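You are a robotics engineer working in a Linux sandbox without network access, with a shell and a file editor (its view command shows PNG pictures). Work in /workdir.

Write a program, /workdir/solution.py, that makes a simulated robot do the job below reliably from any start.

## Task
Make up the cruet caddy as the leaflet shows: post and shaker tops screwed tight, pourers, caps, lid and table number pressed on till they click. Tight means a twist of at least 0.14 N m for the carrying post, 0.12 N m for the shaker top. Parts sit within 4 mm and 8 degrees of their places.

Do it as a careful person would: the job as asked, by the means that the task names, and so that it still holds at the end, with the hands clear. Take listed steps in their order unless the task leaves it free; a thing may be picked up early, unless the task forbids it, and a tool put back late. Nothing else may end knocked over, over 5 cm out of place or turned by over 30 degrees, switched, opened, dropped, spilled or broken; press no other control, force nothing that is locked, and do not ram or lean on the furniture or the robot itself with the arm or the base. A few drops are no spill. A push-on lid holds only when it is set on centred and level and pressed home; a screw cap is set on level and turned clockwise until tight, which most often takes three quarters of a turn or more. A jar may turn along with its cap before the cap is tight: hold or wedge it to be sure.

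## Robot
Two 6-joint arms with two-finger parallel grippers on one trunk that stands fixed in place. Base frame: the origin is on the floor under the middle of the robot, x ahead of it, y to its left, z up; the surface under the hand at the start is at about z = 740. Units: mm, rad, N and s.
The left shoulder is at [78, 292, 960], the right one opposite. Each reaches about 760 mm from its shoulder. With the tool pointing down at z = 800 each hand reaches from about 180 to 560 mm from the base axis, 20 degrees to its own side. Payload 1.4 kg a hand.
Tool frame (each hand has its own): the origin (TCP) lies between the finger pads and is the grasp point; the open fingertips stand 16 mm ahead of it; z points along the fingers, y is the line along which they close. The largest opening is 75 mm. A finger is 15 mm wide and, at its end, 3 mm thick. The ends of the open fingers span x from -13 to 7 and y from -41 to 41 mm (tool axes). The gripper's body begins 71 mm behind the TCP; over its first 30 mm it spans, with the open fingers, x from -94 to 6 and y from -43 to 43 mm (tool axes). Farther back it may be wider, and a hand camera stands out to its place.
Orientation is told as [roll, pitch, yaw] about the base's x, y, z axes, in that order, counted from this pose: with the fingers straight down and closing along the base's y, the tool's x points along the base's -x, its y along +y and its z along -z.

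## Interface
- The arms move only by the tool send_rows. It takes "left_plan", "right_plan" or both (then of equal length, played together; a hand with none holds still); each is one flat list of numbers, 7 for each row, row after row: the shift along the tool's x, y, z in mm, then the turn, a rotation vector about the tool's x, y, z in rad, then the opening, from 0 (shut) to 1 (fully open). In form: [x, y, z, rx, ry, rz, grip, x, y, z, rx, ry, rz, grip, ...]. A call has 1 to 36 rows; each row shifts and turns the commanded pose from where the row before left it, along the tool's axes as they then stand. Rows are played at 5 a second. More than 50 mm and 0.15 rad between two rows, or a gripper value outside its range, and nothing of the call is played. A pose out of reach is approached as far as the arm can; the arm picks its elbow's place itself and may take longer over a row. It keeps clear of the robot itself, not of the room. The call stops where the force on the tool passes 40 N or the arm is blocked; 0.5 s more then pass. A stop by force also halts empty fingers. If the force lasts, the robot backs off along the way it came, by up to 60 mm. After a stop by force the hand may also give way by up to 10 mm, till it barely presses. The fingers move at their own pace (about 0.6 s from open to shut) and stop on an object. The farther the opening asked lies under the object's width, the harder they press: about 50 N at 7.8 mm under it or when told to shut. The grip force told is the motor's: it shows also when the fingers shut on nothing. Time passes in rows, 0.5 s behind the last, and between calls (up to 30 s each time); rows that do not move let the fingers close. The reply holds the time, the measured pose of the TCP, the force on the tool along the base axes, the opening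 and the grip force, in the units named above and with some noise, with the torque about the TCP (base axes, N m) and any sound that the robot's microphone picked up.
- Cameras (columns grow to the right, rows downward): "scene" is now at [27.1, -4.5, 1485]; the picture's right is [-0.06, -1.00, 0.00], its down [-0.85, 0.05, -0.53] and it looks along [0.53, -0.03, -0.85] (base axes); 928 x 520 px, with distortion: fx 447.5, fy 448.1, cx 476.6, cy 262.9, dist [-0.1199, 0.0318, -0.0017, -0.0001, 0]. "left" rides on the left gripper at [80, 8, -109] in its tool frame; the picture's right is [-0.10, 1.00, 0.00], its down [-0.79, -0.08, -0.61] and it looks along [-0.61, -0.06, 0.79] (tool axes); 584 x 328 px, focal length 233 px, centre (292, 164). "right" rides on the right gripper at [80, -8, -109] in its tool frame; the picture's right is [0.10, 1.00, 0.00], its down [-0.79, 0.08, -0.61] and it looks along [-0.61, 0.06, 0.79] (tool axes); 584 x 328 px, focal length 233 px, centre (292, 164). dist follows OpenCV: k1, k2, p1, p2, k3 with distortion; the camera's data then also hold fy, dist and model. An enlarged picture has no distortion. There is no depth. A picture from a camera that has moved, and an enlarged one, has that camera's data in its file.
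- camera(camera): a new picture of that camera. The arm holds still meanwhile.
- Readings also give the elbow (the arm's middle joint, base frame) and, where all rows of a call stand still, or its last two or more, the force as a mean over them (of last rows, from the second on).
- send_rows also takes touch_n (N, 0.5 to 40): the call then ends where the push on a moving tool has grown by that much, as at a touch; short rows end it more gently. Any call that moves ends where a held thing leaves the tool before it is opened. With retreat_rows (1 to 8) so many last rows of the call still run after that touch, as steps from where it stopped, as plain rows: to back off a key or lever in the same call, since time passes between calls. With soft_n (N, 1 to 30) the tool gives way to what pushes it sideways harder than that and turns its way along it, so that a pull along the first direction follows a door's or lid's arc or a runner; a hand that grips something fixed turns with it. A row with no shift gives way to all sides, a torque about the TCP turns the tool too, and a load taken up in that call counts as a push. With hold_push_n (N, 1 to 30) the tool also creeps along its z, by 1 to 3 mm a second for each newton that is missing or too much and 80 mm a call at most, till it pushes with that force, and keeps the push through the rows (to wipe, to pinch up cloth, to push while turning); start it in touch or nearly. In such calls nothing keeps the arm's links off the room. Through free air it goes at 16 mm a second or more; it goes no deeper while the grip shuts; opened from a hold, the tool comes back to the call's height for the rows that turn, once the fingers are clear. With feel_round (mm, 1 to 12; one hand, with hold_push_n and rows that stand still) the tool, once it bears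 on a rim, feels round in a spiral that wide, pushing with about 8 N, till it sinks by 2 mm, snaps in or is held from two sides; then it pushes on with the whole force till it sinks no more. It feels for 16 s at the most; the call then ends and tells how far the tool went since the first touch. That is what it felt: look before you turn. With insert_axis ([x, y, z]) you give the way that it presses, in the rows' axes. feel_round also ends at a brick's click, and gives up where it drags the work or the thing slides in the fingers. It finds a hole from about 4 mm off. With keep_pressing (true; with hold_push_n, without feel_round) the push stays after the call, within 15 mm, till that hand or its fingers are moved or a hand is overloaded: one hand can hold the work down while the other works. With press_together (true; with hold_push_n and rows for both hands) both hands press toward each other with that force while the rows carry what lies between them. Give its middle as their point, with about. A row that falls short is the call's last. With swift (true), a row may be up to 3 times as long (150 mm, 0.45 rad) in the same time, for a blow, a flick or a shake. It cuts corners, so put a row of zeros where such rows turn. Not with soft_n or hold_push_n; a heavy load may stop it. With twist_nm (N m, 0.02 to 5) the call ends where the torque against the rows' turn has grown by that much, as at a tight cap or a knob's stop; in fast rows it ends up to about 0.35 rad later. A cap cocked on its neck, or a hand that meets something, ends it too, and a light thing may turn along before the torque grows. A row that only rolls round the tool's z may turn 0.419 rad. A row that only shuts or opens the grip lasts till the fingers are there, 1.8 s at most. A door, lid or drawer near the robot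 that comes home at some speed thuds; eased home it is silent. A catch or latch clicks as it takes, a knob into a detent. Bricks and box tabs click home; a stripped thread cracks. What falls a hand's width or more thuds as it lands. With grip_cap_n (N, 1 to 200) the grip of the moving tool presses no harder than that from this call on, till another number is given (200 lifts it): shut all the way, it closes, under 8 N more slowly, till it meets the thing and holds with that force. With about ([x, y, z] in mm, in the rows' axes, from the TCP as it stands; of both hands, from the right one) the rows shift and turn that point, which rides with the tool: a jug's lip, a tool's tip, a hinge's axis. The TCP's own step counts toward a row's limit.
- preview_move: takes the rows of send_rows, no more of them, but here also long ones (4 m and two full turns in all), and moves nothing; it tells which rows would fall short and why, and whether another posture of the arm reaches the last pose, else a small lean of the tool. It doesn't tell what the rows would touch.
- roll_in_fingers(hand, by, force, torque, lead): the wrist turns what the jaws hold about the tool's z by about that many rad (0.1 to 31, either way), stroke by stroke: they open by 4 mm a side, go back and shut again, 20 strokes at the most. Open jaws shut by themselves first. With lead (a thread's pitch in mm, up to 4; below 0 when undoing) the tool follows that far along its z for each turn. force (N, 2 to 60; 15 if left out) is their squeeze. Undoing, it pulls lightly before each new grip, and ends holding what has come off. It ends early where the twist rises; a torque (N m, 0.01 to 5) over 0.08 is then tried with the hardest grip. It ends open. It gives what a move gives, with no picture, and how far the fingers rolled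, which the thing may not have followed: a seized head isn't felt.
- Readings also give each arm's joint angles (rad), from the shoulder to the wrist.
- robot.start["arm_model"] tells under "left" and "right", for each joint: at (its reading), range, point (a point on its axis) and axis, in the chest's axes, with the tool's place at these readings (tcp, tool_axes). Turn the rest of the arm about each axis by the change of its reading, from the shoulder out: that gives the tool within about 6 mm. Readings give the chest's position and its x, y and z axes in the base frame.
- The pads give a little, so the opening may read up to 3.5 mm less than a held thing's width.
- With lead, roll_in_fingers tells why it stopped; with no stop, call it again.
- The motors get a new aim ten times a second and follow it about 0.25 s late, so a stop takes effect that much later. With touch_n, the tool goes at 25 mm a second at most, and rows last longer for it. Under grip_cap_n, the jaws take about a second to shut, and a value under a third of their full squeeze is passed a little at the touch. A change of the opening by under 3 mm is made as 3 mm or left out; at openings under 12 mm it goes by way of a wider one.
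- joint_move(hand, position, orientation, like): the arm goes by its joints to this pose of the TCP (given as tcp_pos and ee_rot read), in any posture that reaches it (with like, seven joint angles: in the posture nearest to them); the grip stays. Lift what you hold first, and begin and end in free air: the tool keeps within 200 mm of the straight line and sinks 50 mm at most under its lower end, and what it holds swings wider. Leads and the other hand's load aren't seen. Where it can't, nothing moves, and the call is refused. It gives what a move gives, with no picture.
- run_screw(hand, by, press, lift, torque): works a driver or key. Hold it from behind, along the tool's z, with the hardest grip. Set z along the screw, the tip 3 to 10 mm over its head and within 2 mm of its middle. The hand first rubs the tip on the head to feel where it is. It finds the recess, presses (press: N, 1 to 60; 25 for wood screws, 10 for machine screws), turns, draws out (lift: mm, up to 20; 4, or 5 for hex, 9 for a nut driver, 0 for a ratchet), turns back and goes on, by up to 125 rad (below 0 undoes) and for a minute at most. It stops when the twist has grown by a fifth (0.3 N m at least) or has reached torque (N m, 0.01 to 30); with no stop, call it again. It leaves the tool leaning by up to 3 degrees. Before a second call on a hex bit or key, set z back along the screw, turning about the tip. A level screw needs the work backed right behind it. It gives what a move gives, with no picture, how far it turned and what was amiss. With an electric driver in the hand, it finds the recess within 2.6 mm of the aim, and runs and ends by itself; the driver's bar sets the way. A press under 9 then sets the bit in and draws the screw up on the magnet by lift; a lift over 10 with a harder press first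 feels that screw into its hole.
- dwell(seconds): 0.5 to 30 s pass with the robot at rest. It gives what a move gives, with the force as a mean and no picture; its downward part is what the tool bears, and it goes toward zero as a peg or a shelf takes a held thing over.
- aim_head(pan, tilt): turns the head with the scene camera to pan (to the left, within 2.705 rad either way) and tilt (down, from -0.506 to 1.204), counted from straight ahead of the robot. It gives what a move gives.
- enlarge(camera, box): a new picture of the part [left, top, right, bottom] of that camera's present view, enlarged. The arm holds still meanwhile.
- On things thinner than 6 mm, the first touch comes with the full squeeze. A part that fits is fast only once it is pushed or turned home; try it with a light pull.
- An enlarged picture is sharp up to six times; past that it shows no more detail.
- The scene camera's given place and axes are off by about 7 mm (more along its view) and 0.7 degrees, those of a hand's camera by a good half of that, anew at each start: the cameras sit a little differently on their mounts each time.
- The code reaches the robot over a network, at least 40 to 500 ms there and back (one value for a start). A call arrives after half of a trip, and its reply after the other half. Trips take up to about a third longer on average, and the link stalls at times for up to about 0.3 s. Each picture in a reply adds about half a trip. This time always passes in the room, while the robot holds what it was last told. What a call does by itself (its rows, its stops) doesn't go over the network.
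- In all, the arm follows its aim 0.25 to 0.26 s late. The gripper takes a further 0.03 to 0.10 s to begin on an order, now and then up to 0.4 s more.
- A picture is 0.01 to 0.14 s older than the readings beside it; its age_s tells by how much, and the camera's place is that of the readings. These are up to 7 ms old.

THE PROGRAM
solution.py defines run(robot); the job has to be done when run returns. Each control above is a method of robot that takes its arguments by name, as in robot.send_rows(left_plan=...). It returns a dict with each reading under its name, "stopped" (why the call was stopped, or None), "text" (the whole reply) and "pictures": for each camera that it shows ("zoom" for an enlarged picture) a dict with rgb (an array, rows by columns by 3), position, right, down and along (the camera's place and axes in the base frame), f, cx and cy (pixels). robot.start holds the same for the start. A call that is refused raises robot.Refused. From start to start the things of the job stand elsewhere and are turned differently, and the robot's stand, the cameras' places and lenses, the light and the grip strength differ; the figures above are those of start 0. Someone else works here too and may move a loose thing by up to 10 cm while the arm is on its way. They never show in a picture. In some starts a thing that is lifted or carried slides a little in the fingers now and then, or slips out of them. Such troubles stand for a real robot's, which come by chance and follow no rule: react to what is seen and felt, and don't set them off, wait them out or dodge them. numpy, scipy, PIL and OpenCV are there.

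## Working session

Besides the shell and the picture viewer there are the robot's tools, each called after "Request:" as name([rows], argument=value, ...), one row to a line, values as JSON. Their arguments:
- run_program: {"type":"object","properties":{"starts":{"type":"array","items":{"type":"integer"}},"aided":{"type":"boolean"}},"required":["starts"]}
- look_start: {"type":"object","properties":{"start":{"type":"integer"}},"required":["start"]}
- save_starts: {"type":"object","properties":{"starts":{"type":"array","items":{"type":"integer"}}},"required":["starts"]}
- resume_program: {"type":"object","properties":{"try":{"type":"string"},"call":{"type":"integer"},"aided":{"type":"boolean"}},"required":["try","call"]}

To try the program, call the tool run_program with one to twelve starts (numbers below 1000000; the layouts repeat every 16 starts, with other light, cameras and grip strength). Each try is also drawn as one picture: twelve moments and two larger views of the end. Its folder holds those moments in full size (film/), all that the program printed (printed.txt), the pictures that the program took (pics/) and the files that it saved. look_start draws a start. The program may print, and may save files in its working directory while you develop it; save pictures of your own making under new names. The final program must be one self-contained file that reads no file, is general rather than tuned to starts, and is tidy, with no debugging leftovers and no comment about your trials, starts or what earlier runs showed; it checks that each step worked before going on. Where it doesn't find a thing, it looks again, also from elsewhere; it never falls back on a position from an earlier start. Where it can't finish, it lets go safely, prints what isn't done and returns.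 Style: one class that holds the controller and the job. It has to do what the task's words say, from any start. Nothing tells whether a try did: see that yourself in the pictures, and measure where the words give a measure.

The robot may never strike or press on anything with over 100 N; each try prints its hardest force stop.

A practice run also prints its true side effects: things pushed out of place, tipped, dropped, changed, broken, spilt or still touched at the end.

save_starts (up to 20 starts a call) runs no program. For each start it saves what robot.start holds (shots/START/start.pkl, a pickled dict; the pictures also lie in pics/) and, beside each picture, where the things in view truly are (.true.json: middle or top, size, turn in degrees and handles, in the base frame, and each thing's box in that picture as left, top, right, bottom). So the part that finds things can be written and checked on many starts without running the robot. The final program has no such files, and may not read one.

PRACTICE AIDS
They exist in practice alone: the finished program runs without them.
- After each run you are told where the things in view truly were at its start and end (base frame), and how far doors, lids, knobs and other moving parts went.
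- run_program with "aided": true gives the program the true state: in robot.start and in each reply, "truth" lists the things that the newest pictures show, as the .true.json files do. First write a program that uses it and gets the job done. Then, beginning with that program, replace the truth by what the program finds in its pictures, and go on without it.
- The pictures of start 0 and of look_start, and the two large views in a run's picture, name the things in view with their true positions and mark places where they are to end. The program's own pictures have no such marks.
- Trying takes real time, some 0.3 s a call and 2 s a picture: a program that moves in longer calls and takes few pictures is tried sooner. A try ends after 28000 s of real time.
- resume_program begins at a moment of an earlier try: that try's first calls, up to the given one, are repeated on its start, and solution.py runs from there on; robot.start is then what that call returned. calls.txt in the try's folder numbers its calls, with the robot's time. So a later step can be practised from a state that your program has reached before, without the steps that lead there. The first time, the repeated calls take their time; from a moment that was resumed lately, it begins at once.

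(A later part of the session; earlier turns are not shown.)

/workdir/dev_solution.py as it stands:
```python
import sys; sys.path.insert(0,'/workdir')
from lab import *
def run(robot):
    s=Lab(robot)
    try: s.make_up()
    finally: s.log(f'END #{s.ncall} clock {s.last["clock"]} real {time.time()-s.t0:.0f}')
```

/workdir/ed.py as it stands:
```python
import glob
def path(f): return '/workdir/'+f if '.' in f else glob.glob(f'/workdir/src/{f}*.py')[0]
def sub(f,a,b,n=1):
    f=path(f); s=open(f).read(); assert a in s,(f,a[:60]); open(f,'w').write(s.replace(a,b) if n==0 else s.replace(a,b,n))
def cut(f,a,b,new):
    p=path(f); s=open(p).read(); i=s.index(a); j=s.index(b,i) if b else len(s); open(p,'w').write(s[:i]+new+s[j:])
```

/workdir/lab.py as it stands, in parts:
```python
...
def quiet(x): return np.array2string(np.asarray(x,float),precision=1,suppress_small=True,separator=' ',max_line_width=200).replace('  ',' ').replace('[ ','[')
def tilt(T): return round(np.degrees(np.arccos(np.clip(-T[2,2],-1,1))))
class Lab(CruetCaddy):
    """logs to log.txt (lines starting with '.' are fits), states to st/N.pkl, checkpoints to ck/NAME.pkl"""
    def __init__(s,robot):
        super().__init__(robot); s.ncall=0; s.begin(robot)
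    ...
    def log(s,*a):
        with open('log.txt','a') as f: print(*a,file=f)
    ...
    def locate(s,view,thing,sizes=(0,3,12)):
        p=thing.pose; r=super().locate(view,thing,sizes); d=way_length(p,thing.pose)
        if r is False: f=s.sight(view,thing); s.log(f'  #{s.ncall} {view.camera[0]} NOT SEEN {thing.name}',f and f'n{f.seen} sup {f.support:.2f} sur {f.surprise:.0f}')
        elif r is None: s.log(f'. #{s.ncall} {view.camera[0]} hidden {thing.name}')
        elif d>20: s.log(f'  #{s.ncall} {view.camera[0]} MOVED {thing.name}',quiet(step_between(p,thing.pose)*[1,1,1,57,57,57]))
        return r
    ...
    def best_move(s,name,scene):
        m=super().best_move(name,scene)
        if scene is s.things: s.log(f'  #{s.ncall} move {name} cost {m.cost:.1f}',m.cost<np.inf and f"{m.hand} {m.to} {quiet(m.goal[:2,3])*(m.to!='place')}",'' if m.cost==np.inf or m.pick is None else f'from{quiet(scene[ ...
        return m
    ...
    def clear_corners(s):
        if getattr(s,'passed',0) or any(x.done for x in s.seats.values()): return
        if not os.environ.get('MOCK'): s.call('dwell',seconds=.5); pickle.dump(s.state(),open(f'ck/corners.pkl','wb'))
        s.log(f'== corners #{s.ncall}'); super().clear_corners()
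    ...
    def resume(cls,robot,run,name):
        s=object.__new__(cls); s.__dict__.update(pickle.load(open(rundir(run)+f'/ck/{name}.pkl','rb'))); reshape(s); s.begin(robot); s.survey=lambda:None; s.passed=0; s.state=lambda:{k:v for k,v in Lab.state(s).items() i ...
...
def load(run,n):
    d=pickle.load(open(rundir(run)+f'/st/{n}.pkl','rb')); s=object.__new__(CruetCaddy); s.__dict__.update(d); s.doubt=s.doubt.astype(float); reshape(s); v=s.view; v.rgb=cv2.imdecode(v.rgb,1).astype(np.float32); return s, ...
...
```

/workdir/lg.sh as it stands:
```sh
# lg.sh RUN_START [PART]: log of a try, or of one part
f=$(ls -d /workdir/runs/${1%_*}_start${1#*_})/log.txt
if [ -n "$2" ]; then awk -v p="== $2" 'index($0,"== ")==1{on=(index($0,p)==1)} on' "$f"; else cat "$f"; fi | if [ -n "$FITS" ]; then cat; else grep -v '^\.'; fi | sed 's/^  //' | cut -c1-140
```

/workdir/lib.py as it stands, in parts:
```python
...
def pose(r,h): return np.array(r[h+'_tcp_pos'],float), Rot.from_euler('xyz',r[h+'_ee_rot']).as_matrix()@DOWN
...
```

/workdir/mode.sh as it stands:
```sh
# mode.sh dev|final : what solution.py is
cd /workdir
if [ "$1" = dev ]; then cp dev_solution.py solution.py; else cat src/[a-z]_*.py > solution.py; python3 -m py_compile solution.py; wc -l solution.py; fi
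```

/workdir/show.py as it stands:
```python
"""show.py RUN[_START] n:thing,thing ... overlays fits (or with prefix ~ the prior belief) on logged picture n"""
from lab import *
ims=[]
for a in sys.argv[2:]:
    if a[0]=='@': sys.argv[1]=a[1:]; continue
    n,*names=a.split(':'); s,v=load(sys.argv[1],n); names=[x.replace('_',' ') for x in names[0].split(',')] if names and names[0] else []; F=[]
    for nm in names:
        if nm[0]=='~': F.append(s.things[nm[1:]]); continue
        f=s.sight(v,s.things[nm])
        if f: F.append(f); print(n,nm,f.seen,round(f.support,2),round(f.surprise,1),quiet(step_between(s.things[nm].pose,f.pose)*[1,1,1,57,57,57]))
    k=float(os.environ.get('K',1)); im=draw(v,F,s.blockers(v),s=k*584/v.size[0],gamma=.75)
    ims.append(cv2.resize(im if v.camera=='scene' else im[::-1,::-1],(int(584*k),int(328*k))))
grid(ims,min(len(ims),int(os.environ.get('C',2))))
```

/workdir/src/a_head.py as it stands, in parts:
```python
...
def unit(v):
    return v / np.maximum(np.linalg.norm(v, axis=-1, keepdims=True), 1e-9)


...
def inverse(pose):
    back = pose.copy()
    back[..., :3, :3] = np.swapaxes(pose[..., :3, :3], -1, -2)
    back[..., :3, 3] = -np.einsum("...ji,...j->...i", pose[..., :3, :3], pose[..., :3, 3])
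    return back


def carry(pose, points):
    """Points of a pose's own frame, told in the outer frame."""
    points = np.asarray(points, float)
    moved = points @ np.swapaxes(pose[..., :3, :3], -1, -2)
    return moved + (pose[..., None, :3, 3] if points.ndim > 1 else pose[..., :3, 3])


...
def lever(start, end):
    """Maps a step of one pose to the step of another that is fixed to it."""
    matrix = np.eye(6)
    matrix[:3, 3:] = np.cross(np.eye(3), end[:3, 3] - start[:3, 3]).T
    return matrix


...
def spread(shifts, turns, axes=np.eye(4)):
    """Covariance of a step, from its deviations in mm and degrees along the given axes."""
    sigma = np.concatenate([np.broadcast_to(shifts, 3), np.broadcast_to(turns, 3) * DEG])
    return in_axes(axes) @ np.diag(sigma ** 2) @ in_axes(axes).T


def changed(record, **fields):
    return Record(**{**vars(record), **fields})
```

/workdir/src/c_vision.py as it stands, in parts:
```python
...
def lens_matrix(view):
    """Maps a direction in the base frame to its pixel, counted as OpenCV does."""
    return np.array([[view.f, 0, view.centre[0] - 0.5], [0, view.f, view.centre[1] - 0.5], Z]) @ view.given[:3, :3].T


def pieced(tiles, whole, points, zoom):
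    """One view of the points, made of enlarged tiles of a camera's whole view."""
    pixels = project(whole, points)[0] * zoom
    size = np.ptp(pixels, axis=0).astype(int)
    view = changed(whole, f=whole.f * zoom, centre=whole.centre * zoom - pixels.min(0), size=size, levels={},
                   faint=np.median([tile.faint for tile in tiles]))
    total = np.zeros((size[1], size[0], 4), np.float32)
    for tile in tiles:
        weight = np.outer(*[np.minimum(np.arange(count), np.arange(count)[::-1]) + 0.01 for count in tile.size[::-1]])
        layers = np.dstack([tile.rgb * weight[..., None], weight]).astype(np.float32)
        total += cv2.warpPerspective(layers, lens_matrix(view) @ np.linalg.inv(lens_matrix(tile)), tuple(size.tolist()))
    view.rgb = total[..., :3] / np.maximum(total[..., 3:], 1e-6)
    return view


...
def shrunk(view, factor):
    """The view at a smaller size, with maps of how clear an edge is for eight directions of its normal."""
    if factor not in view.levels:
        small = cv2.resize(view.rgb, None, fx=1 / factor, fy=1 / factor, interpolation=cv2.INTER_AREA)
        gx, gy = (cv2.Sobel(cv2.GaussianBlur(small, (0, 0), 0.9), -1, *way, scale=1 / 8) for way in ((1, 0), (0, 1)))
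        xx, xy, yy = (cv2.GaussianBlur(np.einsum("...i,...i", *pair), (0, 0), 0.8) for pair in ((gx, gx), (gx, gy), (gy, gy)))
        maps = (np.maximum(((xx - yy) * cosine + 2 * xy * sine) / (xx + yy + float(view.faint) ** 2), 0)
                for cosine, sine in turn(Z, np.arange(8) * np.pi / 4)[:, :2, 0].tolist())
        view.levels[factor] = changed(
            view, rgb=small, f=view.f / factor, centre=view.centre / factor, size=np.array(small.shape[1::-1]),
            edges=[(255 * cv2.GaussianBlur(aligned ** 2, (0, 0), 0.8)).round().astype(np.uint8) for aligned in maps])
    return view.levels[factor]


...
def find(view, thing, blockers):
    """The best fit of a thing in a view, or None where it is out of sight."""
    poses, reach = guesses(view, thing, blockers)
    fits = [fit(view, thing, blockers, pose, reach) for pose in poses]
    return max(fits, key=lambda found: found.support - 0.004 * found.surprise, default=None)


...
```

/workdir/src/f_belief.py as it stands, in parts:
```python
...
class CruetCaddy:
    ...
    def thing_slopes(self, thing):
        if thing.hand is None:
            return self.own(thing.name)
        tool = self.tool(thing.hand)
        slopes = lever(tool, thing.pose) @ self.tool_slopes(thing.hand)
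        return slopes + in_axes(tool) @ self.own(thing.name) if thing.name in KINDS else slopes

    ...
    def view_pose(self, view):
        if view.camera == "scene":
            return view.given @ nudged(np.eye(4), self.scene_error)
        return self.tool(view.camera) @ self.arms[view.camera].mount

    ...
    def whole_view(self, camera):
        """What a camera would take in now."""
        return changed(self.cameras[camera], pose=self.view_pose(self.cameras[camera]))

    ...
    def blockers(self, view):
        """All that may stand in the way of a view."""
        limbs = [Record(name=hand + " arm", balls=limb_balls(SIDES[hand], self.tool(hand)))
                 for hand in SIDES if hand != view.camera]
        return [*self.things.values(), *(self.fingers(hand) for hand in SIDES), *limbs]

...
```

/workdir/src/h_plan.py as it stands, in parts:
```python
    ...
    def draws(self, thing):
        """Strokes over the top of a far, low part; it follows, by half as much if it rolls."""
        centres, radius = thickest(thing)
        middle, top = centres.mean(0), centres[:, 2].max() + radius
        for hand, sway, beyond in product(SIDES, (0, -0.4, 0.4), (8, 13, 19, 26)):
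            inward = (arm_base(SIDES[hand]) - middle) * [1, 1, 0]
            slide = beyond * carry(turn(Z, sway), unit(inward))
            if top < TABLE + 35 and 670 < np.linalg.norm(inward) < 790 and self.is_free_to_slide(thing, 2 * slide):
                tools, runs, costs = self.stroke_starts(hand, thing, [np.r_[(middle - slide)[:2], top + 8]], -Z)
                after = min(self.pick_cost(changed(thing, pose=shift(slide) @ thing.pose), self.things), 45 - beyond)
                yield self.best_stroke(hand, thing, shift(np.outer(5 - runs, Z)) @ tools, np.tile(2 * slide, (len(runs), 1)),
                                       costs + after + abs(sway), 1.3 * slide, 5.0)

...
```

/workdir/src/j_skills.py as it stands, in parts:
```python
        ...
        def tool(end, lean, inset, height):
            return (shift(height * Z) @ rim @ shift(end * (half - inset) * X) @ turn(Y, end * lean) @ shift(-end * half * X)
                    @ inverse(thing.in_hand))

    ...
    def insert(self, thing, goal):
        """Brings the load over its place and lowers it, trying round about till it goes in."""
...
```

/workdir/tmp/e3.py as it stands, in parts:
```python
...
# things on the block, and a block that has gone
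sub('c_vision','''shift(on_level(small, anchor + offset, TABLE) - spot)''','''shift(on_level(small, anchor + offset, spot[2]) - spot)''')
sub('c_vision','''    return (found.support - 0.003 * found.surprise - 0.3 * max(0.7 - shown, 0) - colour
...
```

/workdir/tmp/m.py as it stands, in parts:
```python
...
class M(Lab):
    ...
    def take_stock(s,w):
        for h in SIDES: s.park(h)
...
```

```bash
cd /workdir && cat > tmp/e9.py <<'EOF'
from ed import *
sub('h_plan','670 < np','590 < np')
sub('h_plan','(8, 13, 19, 26)','(8, 13, 19, 26, 35)')
sub('h_plan','45 - beyond','50 - beyond')
EOF
./py tmp/e9.py; cat > solution.py <<'EOF'
import sys; sys.path.insert(0,'/workdir')
from lab import *
def run(robot):
    s=Lab.resume(robot,'048_38','corners')
    try:
        s.clear_corners(); s.take_stock(['pourer 2']); s.log(s.best_move('pourer 2',s.things).cost)
    finally: s.log(f'END #{s.ncall} clock {s.last["clock"]} real {time.time()-s.t0:.0f}')
EOF
for r in 35 52 61; do echo "--- $r"; ./lg.sh 048_$r | grep -v -e twist -e ' move ' -e grip -e snap -e 'arc ' -e witness | grep -e '==' -e RECOVER -e 'NOT SEEN' -e STOP -e MOVED -e heard -e drag -e early -e END -e scan | cut -c1-110; done
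```

```text
--- 35
#16 scan scene: found most missing ['menu', 'holder', 'napkins', 'pourer 2']
#28 scan scene: found ['menu', 'holder', 'pourer 2'] missing ['napkins']
#57 scan right: found ['napkins'] missing []
== corners #58
#58 drag False
== post #59 clock 134 real 228
== number #223 clock 397 real 418
== menu #304 clock 495 real 506
== napkins #367 clock 563 real 564
== oil #466 clock 676 real 683
== vinegar #519 clock 741 real 742
== pourer 2 #584 clock 821 real 823
== pourer 1 #698 clock 976 real 955
== cap 1 #789 clock 1091 real 1059
== cap 2 #894 clock 1214 real 1167
== pepper #1008 clock 1363 real 1305
== salt #1066 clock 1426 real 1365
== pot #1121 clock 1498 real 1426
== top 1 #1171 clock 1562 real 1483
== top 2 #1296 clock 1763 real 1666
== lid #1433 clock 1968 real 1848
#1443 l NOT SEEN block n135 sup 0.47 sur 3
== review #1491
END #1520 clock 2053.4 real 1939
--- 52
#13 scan scene: found most missing ['napkins']
#22 scan scene: found [] missing ['napkins']
#51 scan left: found [] missing ['napkins']
#54 scan left: found [] missing ['napkins']
#57 scan left: found [] missing ['napkins']
#60 scan left: found [] missing ['napkins']
#63 scan left: found [] missing ['napkins']
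#65 l NOT SEEN stand n88 sup 0.35 sur 2
#66 scan left: found ['napkins'] missing []
== corners #67
#67 drag False
== post #68 clock 154 real 238
#76 s MOVED napkins [-20.9  3.7  0.  -0.  -0. -31.7]
== number #259 clock 477 real 467
== menu #313 clock 542 real 518
== napkins #402 clock 643 real 610
== oil #464 clock 736 real 700
== vinegar #512 clock 792 real 749
== pourer 1 #569 clock 864 real 823
== pourer 2 #702 clock 1043 real 977
== cap 1 #780 clock 1154 real 1073
== cap 2 #836 clock 1222 real 1136
== pot #1167 clock 1576 real 1478
== salt #1222 clock 1646 real 1542
== pepper #1274 clock 1715 real 1594
== top 1 #1332 clock 1782 real 1654
== top 2 #1462 clock 2007 real 1844
== lid #1595 clock 2234 real 2046
== review #1652
END #1678 clock 2316.9 real 2129
--- 61
#13 scan scene: found most missing []
== corners #40
#40 drag [-18.3 -35.2  0. ]
#61 dragged [-13.7 -24.9  0.  0.  0.  -5. ]
== post #62 clock 143 real 222
== number #223 clock 403 real 404
== menu #274 clock 458 real 456
== napkins #329 clock 524 real 513
#335 s MOVED holder [11.2 4.7 -0.1 -0.2 -0.1 9.4]
== oil #487 clock 713 real 700
== vinegar #535 clock 770 real 752
== pourer 1 #594 clock 840 real 822
#605 r NOT SEEN stand n135 sup 0.55 sur 0
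== pourer 2 #674 clock 943 real 907
== cap 1 #757 clock 1046 real 1003
== cap 2 #885 clock 1192 real 1130
== pot #970 clock 1293 real 1217
== pepper #1027 clock 1356 real 1278
== salt #1091 clock 1437 real 1345
== top 1 #1141 clock 1501 real 1398
== top 2 #1269 clock 1698 real 1564
== lid #1397 clock 1895 real 1731
== review #1457
END #1482 clock 1973.3 real 1819
```

Request:
resume_program(try="048_start38", call=40, aided=true)

```text
start 38: the program ran to its end; ended at 210 s after 73 calls; force stops 0; side effects: none; picture: runs/050_start38/film.png
truly, at the start (base frame, mm): cruet caddy block middle [471.0, 55.0, 761.0], turned -95.0 degrees; ceramic oil cruet middle [537.0, 281.0, 796.0], turned 42.0 degrees; ceramic vinegar cruet middle [435.0, 466.0, 796.0], turned -70.0 degrees; salt shaker middle [314.0, 261.0, 771.0], turned 142.0 degrees; pepper shaker middle [614.0, 384.0, 771.0], turned 83.0 degrees; toothpick pot middle [605.0, 135.0, 774.0], turned 21.0 degrees; napkin pack middle [341.0, -347.0, 782.0], turned -171.0 degrees; tapas menu middle [655.0, -107.0, 806.0], turned -104.0 degrees; carrying post middle [566.0, -353.0, 818.0], turned -88.0 degrees; table number middle [479.0, -162.0, 752.0], turned -10.0 degrees; steel pourer middle [760.0, -226.0, 751.0], turned 147.0 degrees; pourer cap middle [389.0, -439.0, 747.0], turned 161.0 degrees; steel pourer middle [572.0, -155.0, 751.0], turned 88.0 degrees; pourer cap middle [491.0, -440.0, 747.0], turned 117.0 degrees; shaker top middle [672.0, 74.0, 749.0], turned -112.0 degrees; shaker top middle [413.0, 288.0, 749.0], turned -89.0 degrees
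truly, at the end (base frame, mm): cruet caddy block middle [471.0, 55.0, 761.0], turned -95.0 degrees; ceramic oil cruet middle [537.0, 281.0, 796.0], turned 42.0 degrees; ceramic vinegar cruet middle [435.0, 466.0, 796.0], turned -70.0 degrees; salt shaker middle [314.0, 261.0, 771.0], turned 142.0 degrees; pepper shaker middle [614.0, 384.0, 771.0], turned 83.0 degrees; toothpick pot middle [605.0, 135.0, 774.0], turned 21.0 degrees; napkin pack middle [341.0, -347.0, 782.0], turned -171.0 degrees; tapas menu middle [655.0, -107.0, 806.0], turned -104.0 degrees; carrying post middle [566.0, -353.0, 818.0], turned -88.0 degrees; table number middle [479.0, -162.0, 752.0], turned -10.0 degrees; steel pourer middle [681.0, -234.0, 751.0], turned -165.0 degrees; pourer cap middle [389.0, -439.0, 747.0], turned 161.0 degrees; steel pourer middle [572.0, -155.0, 751.0], turned 88.0 degrees; pourer cap middle [491.0, -440.0, 747.0], turned 117.0 degrees; shaker top middle [672.0, 74.0, 749.0], turned -112.0 degrees; shaker top middle [413.0, 288.0, 749.0], turned -89.0 degrees
```

```bash
cd /workdir && ./lg.sh 050_38; echo; ./lg.sh 048_52 'cap 2'; echo; ./lg.sh 048_61 napkins
```

```text
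== corners #41
#41 drag False
#41 shove? pourer 2 at[775.6 -243.5] cost 31.5 right by[-29.8 -16.  0. ] dip 5.0 z25 tilt 68
#41 early pourer 2 shove 31.5 False
#48 shove? pourer 2 at[775.6 -243.6] cost 31.6 right by[-29.8 -16.  0. ] dip 5.0 z25 tilt 68
#48 early pourer 2 shove 31.6 False
#59 r MOVED pourer 2 [6.4 -4.4  0.  -0.  -0. -26.9]
#67 shove? pourer 2 at[750.7 -263.8] cost 22.0 right by[-43.1 14.6  0. ] dip 5.0 z20 tilt 63
#67 early pourer 2 shove 22.0 False
#78 r MOVED pourer 2 [1.4 -11.4 -0.  -0.  0. -35.9]
#86 shove? pourer 2 at[707.9 -261.1] cost 21.1 right by[-45.3 -3.8  0. ] dip 5.0 z19 tilt 58
#86 early pourer 2 shove 21.1 False
#98 r MOVED pourer 2 [19.9 1.5 0. -0. -0. 21.9]
#113 move pourer 2 cost 30.6 right table [337.6 124.1] from[681.3 -261.9] tilt 50 z18
30.55734334419209
END #113 clock 205.4 real 100

== cap 2 #836 clock 1222 real 1136
#843 move cap 2 cost 3.6 right place  from[341.3 84.7] tilt 20 z9
#853 grip w13.4
#855 move cap 2 cost 1.3 right place  
#865 witness at 330 angle 103
#880 lowered left 11.7 F[-2.5, -1.7, 2.9] off[0.6 0.5 9.7] 1deg tilt 70
#882 pressed 6: peak 6.4 went[0. -0.3 0.6]
#901 lowered left 10.9 F[-0.2, -0.4, 2.1] off[1.4 0.2 9. ] 1deg tilt 70
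#903 pressed 6: peak 8.1 went[-0.4 0.4 0.6]
#923 lowered left 11.3 F[-0.2, 1.2, 1.8] off[2.8 -0.2 9.3] 1deg tilt 70
#925 pressed 6: peak 7.8 went[0.1 -0.1 0.8]
#946 lowered left 10.1 F[0.7, 0.1, 4.0] off[1.8 0.3 8.1] 1deg tilt 70
#948 pressed 6: peak 8.2 went[0.6 -0.7 0.8]
#972 lowered left 11.5 F[-0.7, 0.3, 2.9] off[1.7 1.6 9.5] 1deg tilt 71
#974 pressed 6: peak 7.5 went[0.1 -0.7 0.6]
#992 lowered left 11.2 F[-1.0, -0.2, 3.1] off[3.2 -1.3 9.2] 1deg tilt 70
#994 pressed 6: peak 6.7 went[0.9 -0.4 0.8]
#1013 lowered left 10.2 F[-1.0, -1.7, 4.1] off[6. 0.9 8.3] 1deg tilt 71
#1015 pressed 6: peak 8.7 went[1.4 -0.4 1.2]
#1041 lowered left 10.6 F[-0.2, -0.7, 3.4] off[1.4 -1.5 8.6] 1deg tilt 71
#1043 pressed 6: peak 8.4 went[0.4 0.4 1.7]
#1060 lowered left 11.7 F[-0.3, 1.0, 4.2] off[3. -1.4 9.7] 1deg tilt 70
#1062 pressed 6: peak 7.3 went[1. 0.6 1.9]
#1081 lowered left 11.7 F[-0.6, -1.2, 3.1] off[-0.7 1.1 9.7] 1deg tilt 70
#1084 pressed 6: peak 8.1 went[0.1 -0.1 0.7]
#1103 lowered left 12.0 F[1.4, 0.5, 3.0] off[4.1 0.1 10. ] 2deg tilt 71
#1105 pressed 6: peak 6.7 went[0.8 -0.6 1.4]
#1129 lowered left 2.6 F[0.2, -0.4, 3.6] off[-1.2 -0.5 0.6] 2deg tilt 72
#1132 pressed 8: peak 12.3 went[-0.3 0.1 0.7]
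#1138 inspected cap 2 off[-0.3 0.  0.2] 0deg true-est[-16.2  3.6 -1.6] tilt 0
#1153 lowered left 8.5 F[4.3, -4.5, 6.8]  tilt 22
#1159 heard snap
#1160 pressed 32: peak 24.1 went[-1.4 0.4 0.6]
#1166 inspected cap 2 off[-0.7 -0.1 0.2] 0deg true-est[-15.  4.7 -2.5] tilt 0

== napkins #329 clock 524 real 513
#335 s MOVED holder [11.2 4.7 -0.1 -0.2 -0.1 9.4]
#337 move napkins cost 8.1 right table [370. 269.5] from[636.2  3.8] tilt 60 z67
#344 grip w20.3
#346 move napkins cost 5.3 right table [370. 269.5] 
#357 lowered left 9.0 F[-2.3, -4.3, 5.9]  tilt 61
#368 move napkins cost 1.3 left place  from[371.3 274.2] tilt 30 z65
#377 grip w20.4
#379 move napkins cost 0.5 left place  
#400 lowered left 9.4 F[1.6, -0.7, 5.2] off[5.3 -0.5 25.3] 11deg tilt 41
#400 hooked False F[1.6, -0.7, 5.2] off[5.3 -0.5 25.3] 11deg
#408 witness at 314 angle 61
#426 lowered left 9.6 F[-7.1, 1.2, 4.3] off[4.7 -0.5 25.3] 11deg tilt 41
#426 hooked False F[-7.1, 1.2, 4.3] off[4.7 -0.5 25.3] 11deg
#444 lowered left 9.8 F[1.1, 0.0, 5.5] off[5.2 -1.7 25.6] 11deg tilt 41
#444 hooked False F[1.1, 0.0, 5.5] off[5.2 -1.7 25.6] 11deg
#463 lowered left 0.4 F[-0.2, -0.2, 1.6] off[3.2 1.1 15.3] 10deg tilt 40
#464 hooked True F[-5.3, 0.7, 0.8] off[-1.3 2.6 12.6] 0deg
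#474 lowered left 1.8 F[-2.5, 2.5, 9.0]  tilt 31
#486 inspected napkins off[0. -0.6 0.9] 2deg true-est[5.2 0.4 -1.4] tilt 0
```

```bash
cd /workdir && cat > pecks.py <<'EOF'
import sys,glob,re
for d in sorted(sum([glob.glob(f'/workdir/runs/{r}_start*') for r in sys.argv[1:]],[])):
    try: L=open(d+'/log.txt').read().split('\n')
    except: continue
    out=[];cur=None
    for l in L:
        if l.startswith('== '):
            cur=[re.sub(r' #.*','',l[3:]).replace(' ','')[:7],0,0,0,0]; out.append(cur)
        elif cur and ('hooked' in l or 'lowered' in l and ' off[' in l and cur[0] not in('menu','napkins')): cur[1]+=1; cur[4]=l.split('tilt ')[-1] if 'tilt' in l else ''
        elif cur and 'RECOVER' in l: cur[2]+=1
        elif cur and ' grip w' in l: cur[3]+=1
    print(d.split('/')[-1].replace('start',''),' '.join(f"{c[0]}:{c[1]}"+(f'@{c[4]}' if c[4] and c[1]>1 else '')+'R'*c[2] for c in out if c[1]>1 or c[2] or c[0][:3]=='cap'))
EOF
python3 pecks.py 047 048; FITS=1 ./lg.sh 048_52 'cap 2' | sed -n 8,62p
```

```text
047_24 cap1:1 cap2:1
047_38 post:0RRRRRRRRRR menu:0RRRRRRRRRR napkins:0RRRRRRRRRR pourer1:0RRRRRRRRRR pourer2:0RRRRRRRRRR top2:1RRRRRRRRR lid:0RRRRRRRRRR
047_49 cap1:2@31RR cap2:1
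047_58 menu:2 pourer2:2@32R cap2:1 cap1:1
048_35 napkins:2 cap1:2@62 cap2:1
048_38 pourer2:0RRRRRRRRRR cap1:1
048_52 menu:2 pourer1:2@93 cap1:1 cap2:12@72
048_61 napkins:4 cap1:3@72 cap2:1
. #846 r lead cap 2 1.77->4.31 
. #848 r cap 2: n217 sup 0.86 sur 2 size 0 d[0.4 -0.4 -0.1 0.  0.4 0. ]
. #848 r lead cap 2 4.31->8.07 
#853 grip w13.4
. #855 r cap 2: n130 sup 0.70 sur 8 size 3 d[-3.7 0.8 4.9 0.2 1.4 0.3]
#855 move cap 2 cost 1.3 right place  
. #857 r hidden block
. #858 r pourer 1: n84 sup 0.82 sur 4 size 0 d[1. -1.3 -2.1 0.1 -0.1 0.1]
. #858 r cap 2: n51 sup 0.73 sur 1 size 1 d[-1.4 -1.1 -0.5 -0.2 0.1 -0. ]
. #859 s hidden pourer 1
. #859 s hidden cap 2
. #862 r hidden block
. #863 r pourer 1: n111 sup 0.80 sur 2 size 0 d[1.2 0.9 -0.  0.1 0.2 0.1]
. #863 r cap 2: n60 sup 0.70 sur 0 size 0.5 d[-1.2 -0.9 -0.4 -0.1 0.3 -0. ]
. #864 s hidden pourer 1
. #864 s hidden cap 2
#865 witness at 330 angle 103
. #866 r hidden block
. #867 l block: n58 sup 0.90 sur 0 size 0 d[-0.1 -0.5 -0.3 -0. -0.  0. ]
. #868 l pourer 1: n98 sup 0.80 sur 2 size 0 d[0.6 -1.4 -1.8 0.1 -0.3 -0.1]
. #868 l cap 2: n47 sup 0.77 sur 10 size 0.5 d[3.4 3.3 1.3 -0.4 0.9 0.1]
. #869 s hidden pourer 1
. #869 s hidden cap 2
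. #870 r pourer 1: n123 sup 0.81 sur 4 size 0 d[1.3 1. 0.5 0.1 0.1 0. ]
. #870 r cap 2: n58 sup 0.68 sur 2 size 0.5 d[-2.1 -1.5 -0.5 -0.1 -0.3 0. ]
#880 lowered left 11.7 F[-2.5, -1.7, 2.9] off[0.6 0.5 9.7] 1deg tilt 70
#882 pressed 6: peak 6.4 went[0. -0.3 0.6]
. #886 r hidden block
. #887 r pourer 1: n117 sup 0.83 sur 3 size 0 d[1.7 0.9 0.5 0.1 0.1 0.2]
. #887 r cap 2: n55 sup 0.70 sur 2 size 0.5 d[-2.2 -1.7 -0.8 -0.2 -0.1 0. ]
. #888 s hidden pourer 1
. #888 s hidden cap 2
. #889 l block: n61 sup 0.90 sur 2 size 0 d[-1.1 -0.5 -0.1 0.  0. -0.2]
. #890 l pourer 1: n100 sup 0.77 sur 1 size 0 d[0.6 -1.1 -1.5 0. -0.1 -0. ]
. #890 l cap 2: n47 sup 0.78 sur 2 size 0.5 d[0.7 0.6 0.3 -0.2 0.8 0. ]
#901 lowered left 10.9 F[-0.2, -0.4, 2.1] off[1.4 0.2 9. ] 1deg tilt 70
#903 pressed 6: peak 8.1 went[-0.4 0.4 0.6]
. #907 r hidden block
. #908 r pourer 1: n123 sup 0.82 sur 2 size 0 d[1.9 0.7 0.3 0. 0. 0.2]
. #908 r cap 2: n61 sup 0.75 sur 2 size 4 d[-3.9 -2.7 -1.4 0.6 -0.6 -0. ]
. #909 s hidden pourer 1
. #909 s hidden cap 2
. #910 l block: n61 sup 0.90 sur 2 size 0 d[-0.8 -0.2 -0.1 0.  0. -0.2]
. #911 l pourer 1: n99 sup 0.80 sur 2 size 0 d[0.3 -0.8 -1.2 0.1 -0.3 -0. ]
. #911 l cap 2: n48 sup 0.78 sur 4 size 0.5 d[2.2 2.1 1.3 -0.5 1.1 0. ]
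#923 lowered left 11.3 F[-0.2, 1.2, 1.8] off[2.8 -0.2 9.3] 1deg tilt 70
#925 pressed 6: peak 7.8 went[0.1 -0.1 0.8]
. #929 r hidden block
. #930 r pourer 1: n121 sup 0.82 sur 3 size 0 d[0.5 1.9 0.4 -0.  0.  0. ]
. #930 r cap 2: n59 sup 0.73 sur 3 size 4 d[-3.8 -2.8 -1.3 0.3 -0.8 -0. ]
. #931 s hidden pourer 1
. #931 s hidden cap 2
. #932 l block: n58 sup 0.90 sur 1 size 0 d[-0.4 -0.8 -0.1 -0. -0.  0.1]
. #933 l pourer 1: n97 sup 0.82 sur 1 size 0 d[0.6 -0.9 -0.9 0.1 -0.2 -0.1]
. #933 l hidden cap 2
```

```bash
cd /workdir && K=1.4 C=2 ./py show.py 048_52 908:pourer_1,cap_2 911:pourer_1,cap_2 908:~pourer_1,~cap_2 911:~pourer_1,~cap_2
```

```text
908 pourer 1 123 0.81 2.0 [1.9 0.7 0.3 0. 0. 0.2]
908 cap 2 58 0.64 2.0 [-2.3 -1.7 -0.7 -0.1 -0.1 0. ]
911 pourer 1 99 0.81 1.6 [0.3 -0.8 -1.2 0.1 -0.3 -0. ]
911 cap 2 47 0.78 3.8 [2.1 2.  1.1 -0.5 1.  0. ]
```

View /workdir/tmp/a.png

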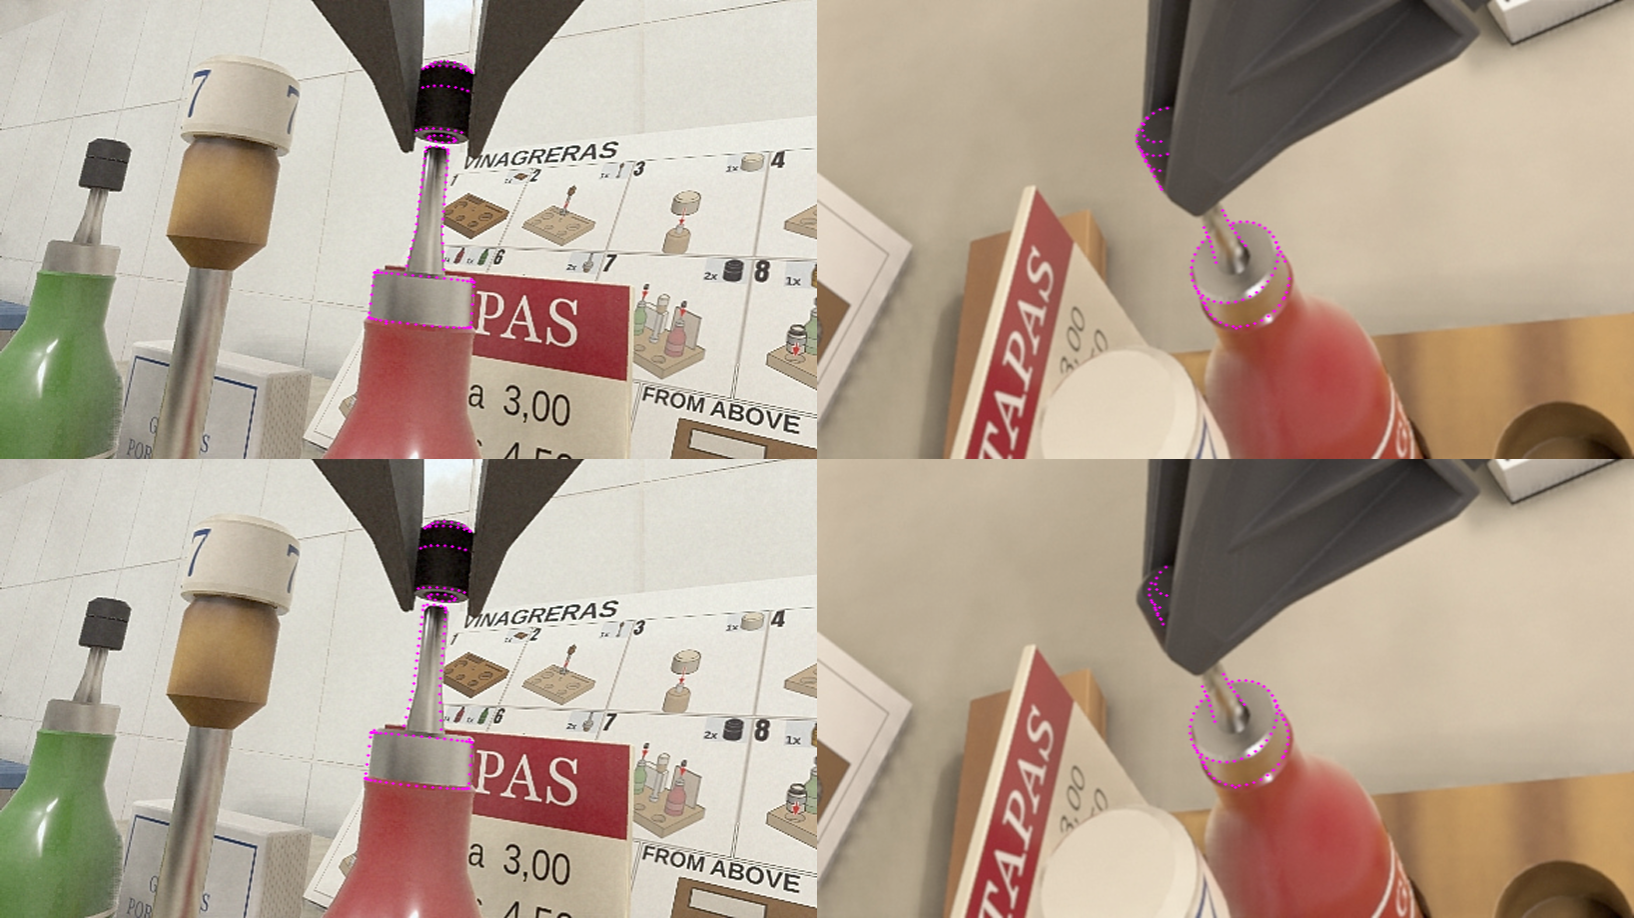

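```bash
cd /workdir && cat > tmp/t7.py <<'EOF'
from lab import *
for n in (868,890,911,933):
    s,v=load('048_52',n); c,p=s.things['cap 2'],s.things['pourer 1']
    ray=unit((c.pose[:3,3]-s.whole_view('right').pose[:3,3])*[1,1,0])
    rel=lambda a,b: round(float((a[:3,3]-carry(b,50*Z))@ray),1)
    a=rel(c.pose,p.pose); s.locate(v,p,(0,3)); b=rel(c.pose,p.pose); r=s.locate(v,c,(.5,4,12)); d=rel(c.pose,p.pose)
    def free(t,sz): 
        f=find(v,changed(t,spread=spread(sz,.5)),s.blockers(v)); return f
    fc,fp=free(c,3),free(p,2)
    sl=s.thing_slopes(c)-lever(p.pose,c.pose)@s.thing_slopes(p); D=(sl@s.doubt@sl.T)[:3,:3]
    wr=unit(c.pose[:3,3]-v.pose[:3,3])
    print(n,a,b,d,r,'free',rel(fc.pose,fp.pose),fc.seen,round(fc.support,2),'sigma',round(np.sqrt(ray@D@ray),2),'wray',quiet(wr*10),quiet(ray*10), 'in hand',quiet(carry(c.in_hand,9*Z)))
for n in (855,858,863,870,887,908):
    s,v=load('048_52',n); c=s.things['cap 2']; f=find(v,changed(c,spread=spread(4,2)),s.blockers(v)); print(n,quiet(carry(c.in_hand,9*Z)),quiet(carry(inverse(s.tool('right'))@f.pose,9*Z)),f.seen,round(f.support,2))
EOF
./py tmp/t7.py; K=1.4 C=2 ./py show.py 048_52 855:cap_2 855:~cap_2 
```

```text
868 -2.4 -2.3 2.0 True free 2.7 37 0.76 sigma 0.49 wray [3.5 -6. -7.2] [8. 5.9 0. ] in hand [-4.8 -0.1 8.7]
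890 0.9 1.0 1.8 True free 2.2 43 0.77 sigma 0.44 wray [3.5 -6.1 -7.1] [8.1 5.9 0. ] in hand [-5.5 -0.1 9.3]
911 -2.6 -2.4 0.4 True free 0.9 44 0.76 sigma 0.48 wray [3.4 -6.1 -7.2] [8. 6. 0.] in hand [-5.5 -0.1 9.5]
933 -1.8 -1.6 -1.6 None free 1.9 50 0.72 sigma 1.75 wray [3.4 -6.1 -7.1] [8. 6. 0.] in hand [-4. -0.1 7.3]
855 [-1.2 -0. 11.9] [-3. -0.3 5.8] 131 0.69
858 [-3.8 -0.2 7. ] [-2.4 -0.7 5. ] 52 0.71
863 [-3.4 -0.2 6.5] [-2.3 -0.6 5.1] 61 0.69
870 [-4.8 -0.1 8.7] [-2.8 -0.3 5.7] 59 0.72
887 [-5.1 -0.1 8.8] [-2.6 -0.5 5.5] 57 0.73
908 [-5.5 -0.1 9.3] [-2.2 -0.3 5.1] 61 0.75
855 cap 2 134 0.68 38.3 [-3.  0.8 6.6 0.  0.  0.3]
```

```bash
cd /workdir && cat > tmp/e9.py <<'EOF'
from ed import *
cut('c_vision','''        small = cv2.resize(view.rgb, None''','''        maps = (np.maximum''','''        small = view.rgb if factor == 1 else cv2.resize(view.rgb, None, fx=1 / factor, fy=1 / factor, interpolation=cv2.INTER_AREA)
        xx, xy, yy = products = np.zeros((3, *small.shape[:2]), np.float32)
        for channel in range(3):
            smooth = cv2.GaussianBlur(small[..., channel], (0, 0), 0.9)
            gx, gy = (cv2.Sobel(smooth, -1, *way, scale=1 / 8) for way in ((1, 0), (0, 1)))
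            for total, (one, other) in zip(products, ((gx, gx), (gx, gy), (gy, gy))):
                total += cv2.GaussianBlur(one * other, (0, 0), 0.8)
''')
cut('c_vision','''    total = np.zeros((size[1], size[0], 4)''','''    return view
''','''    view.rgb, weights = np.zeros((size[1], size[0], 3), np.float32), np.full(size[::-1], 1e-6, np.float32)
    for tile in tiles:
        weight = np.outer(*[np.minimum(np.arange(count), np.arange(count)[::-1]) + 0.01 for count in tile.size[::-1]])
        warp = lens_matrix(view) @ np.linalg.inv(lens_matrix(tile))
        for total, layer in (view.rgb, tile.rgb * weight[..., None]), (weights, weight):
            total += cv2.warpPerspective(layer.astype(np.float32), warp, tuple(size.tolist()))
    view.rgb /= weights[..., None]
''')
EOF
./py tmp/e9.py; ./py tmp/t8.py
```

```text
start peak 10 now 10
numpy peak 27 now 27
cv2 peak 42 now 43
lab peak 86 now 86
loaded peak 133 now 123
[2581 1212]
scan peak 308 now 228
76.0450484752655 []
del peak 308 now 228
menu peak 308 now 228
cap peak 308 now 228
arc peak 308 now 228
way peak 308 now 246
```

```bash
cd /workdir && bash mode.sh dev; (for i in $(seq 1 400); do free -m | awk 'NR==2{print $3,$7}'; sleep 6; done > tmp/mem.txt 2>&1 &) 
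```

```text
(no output)
```

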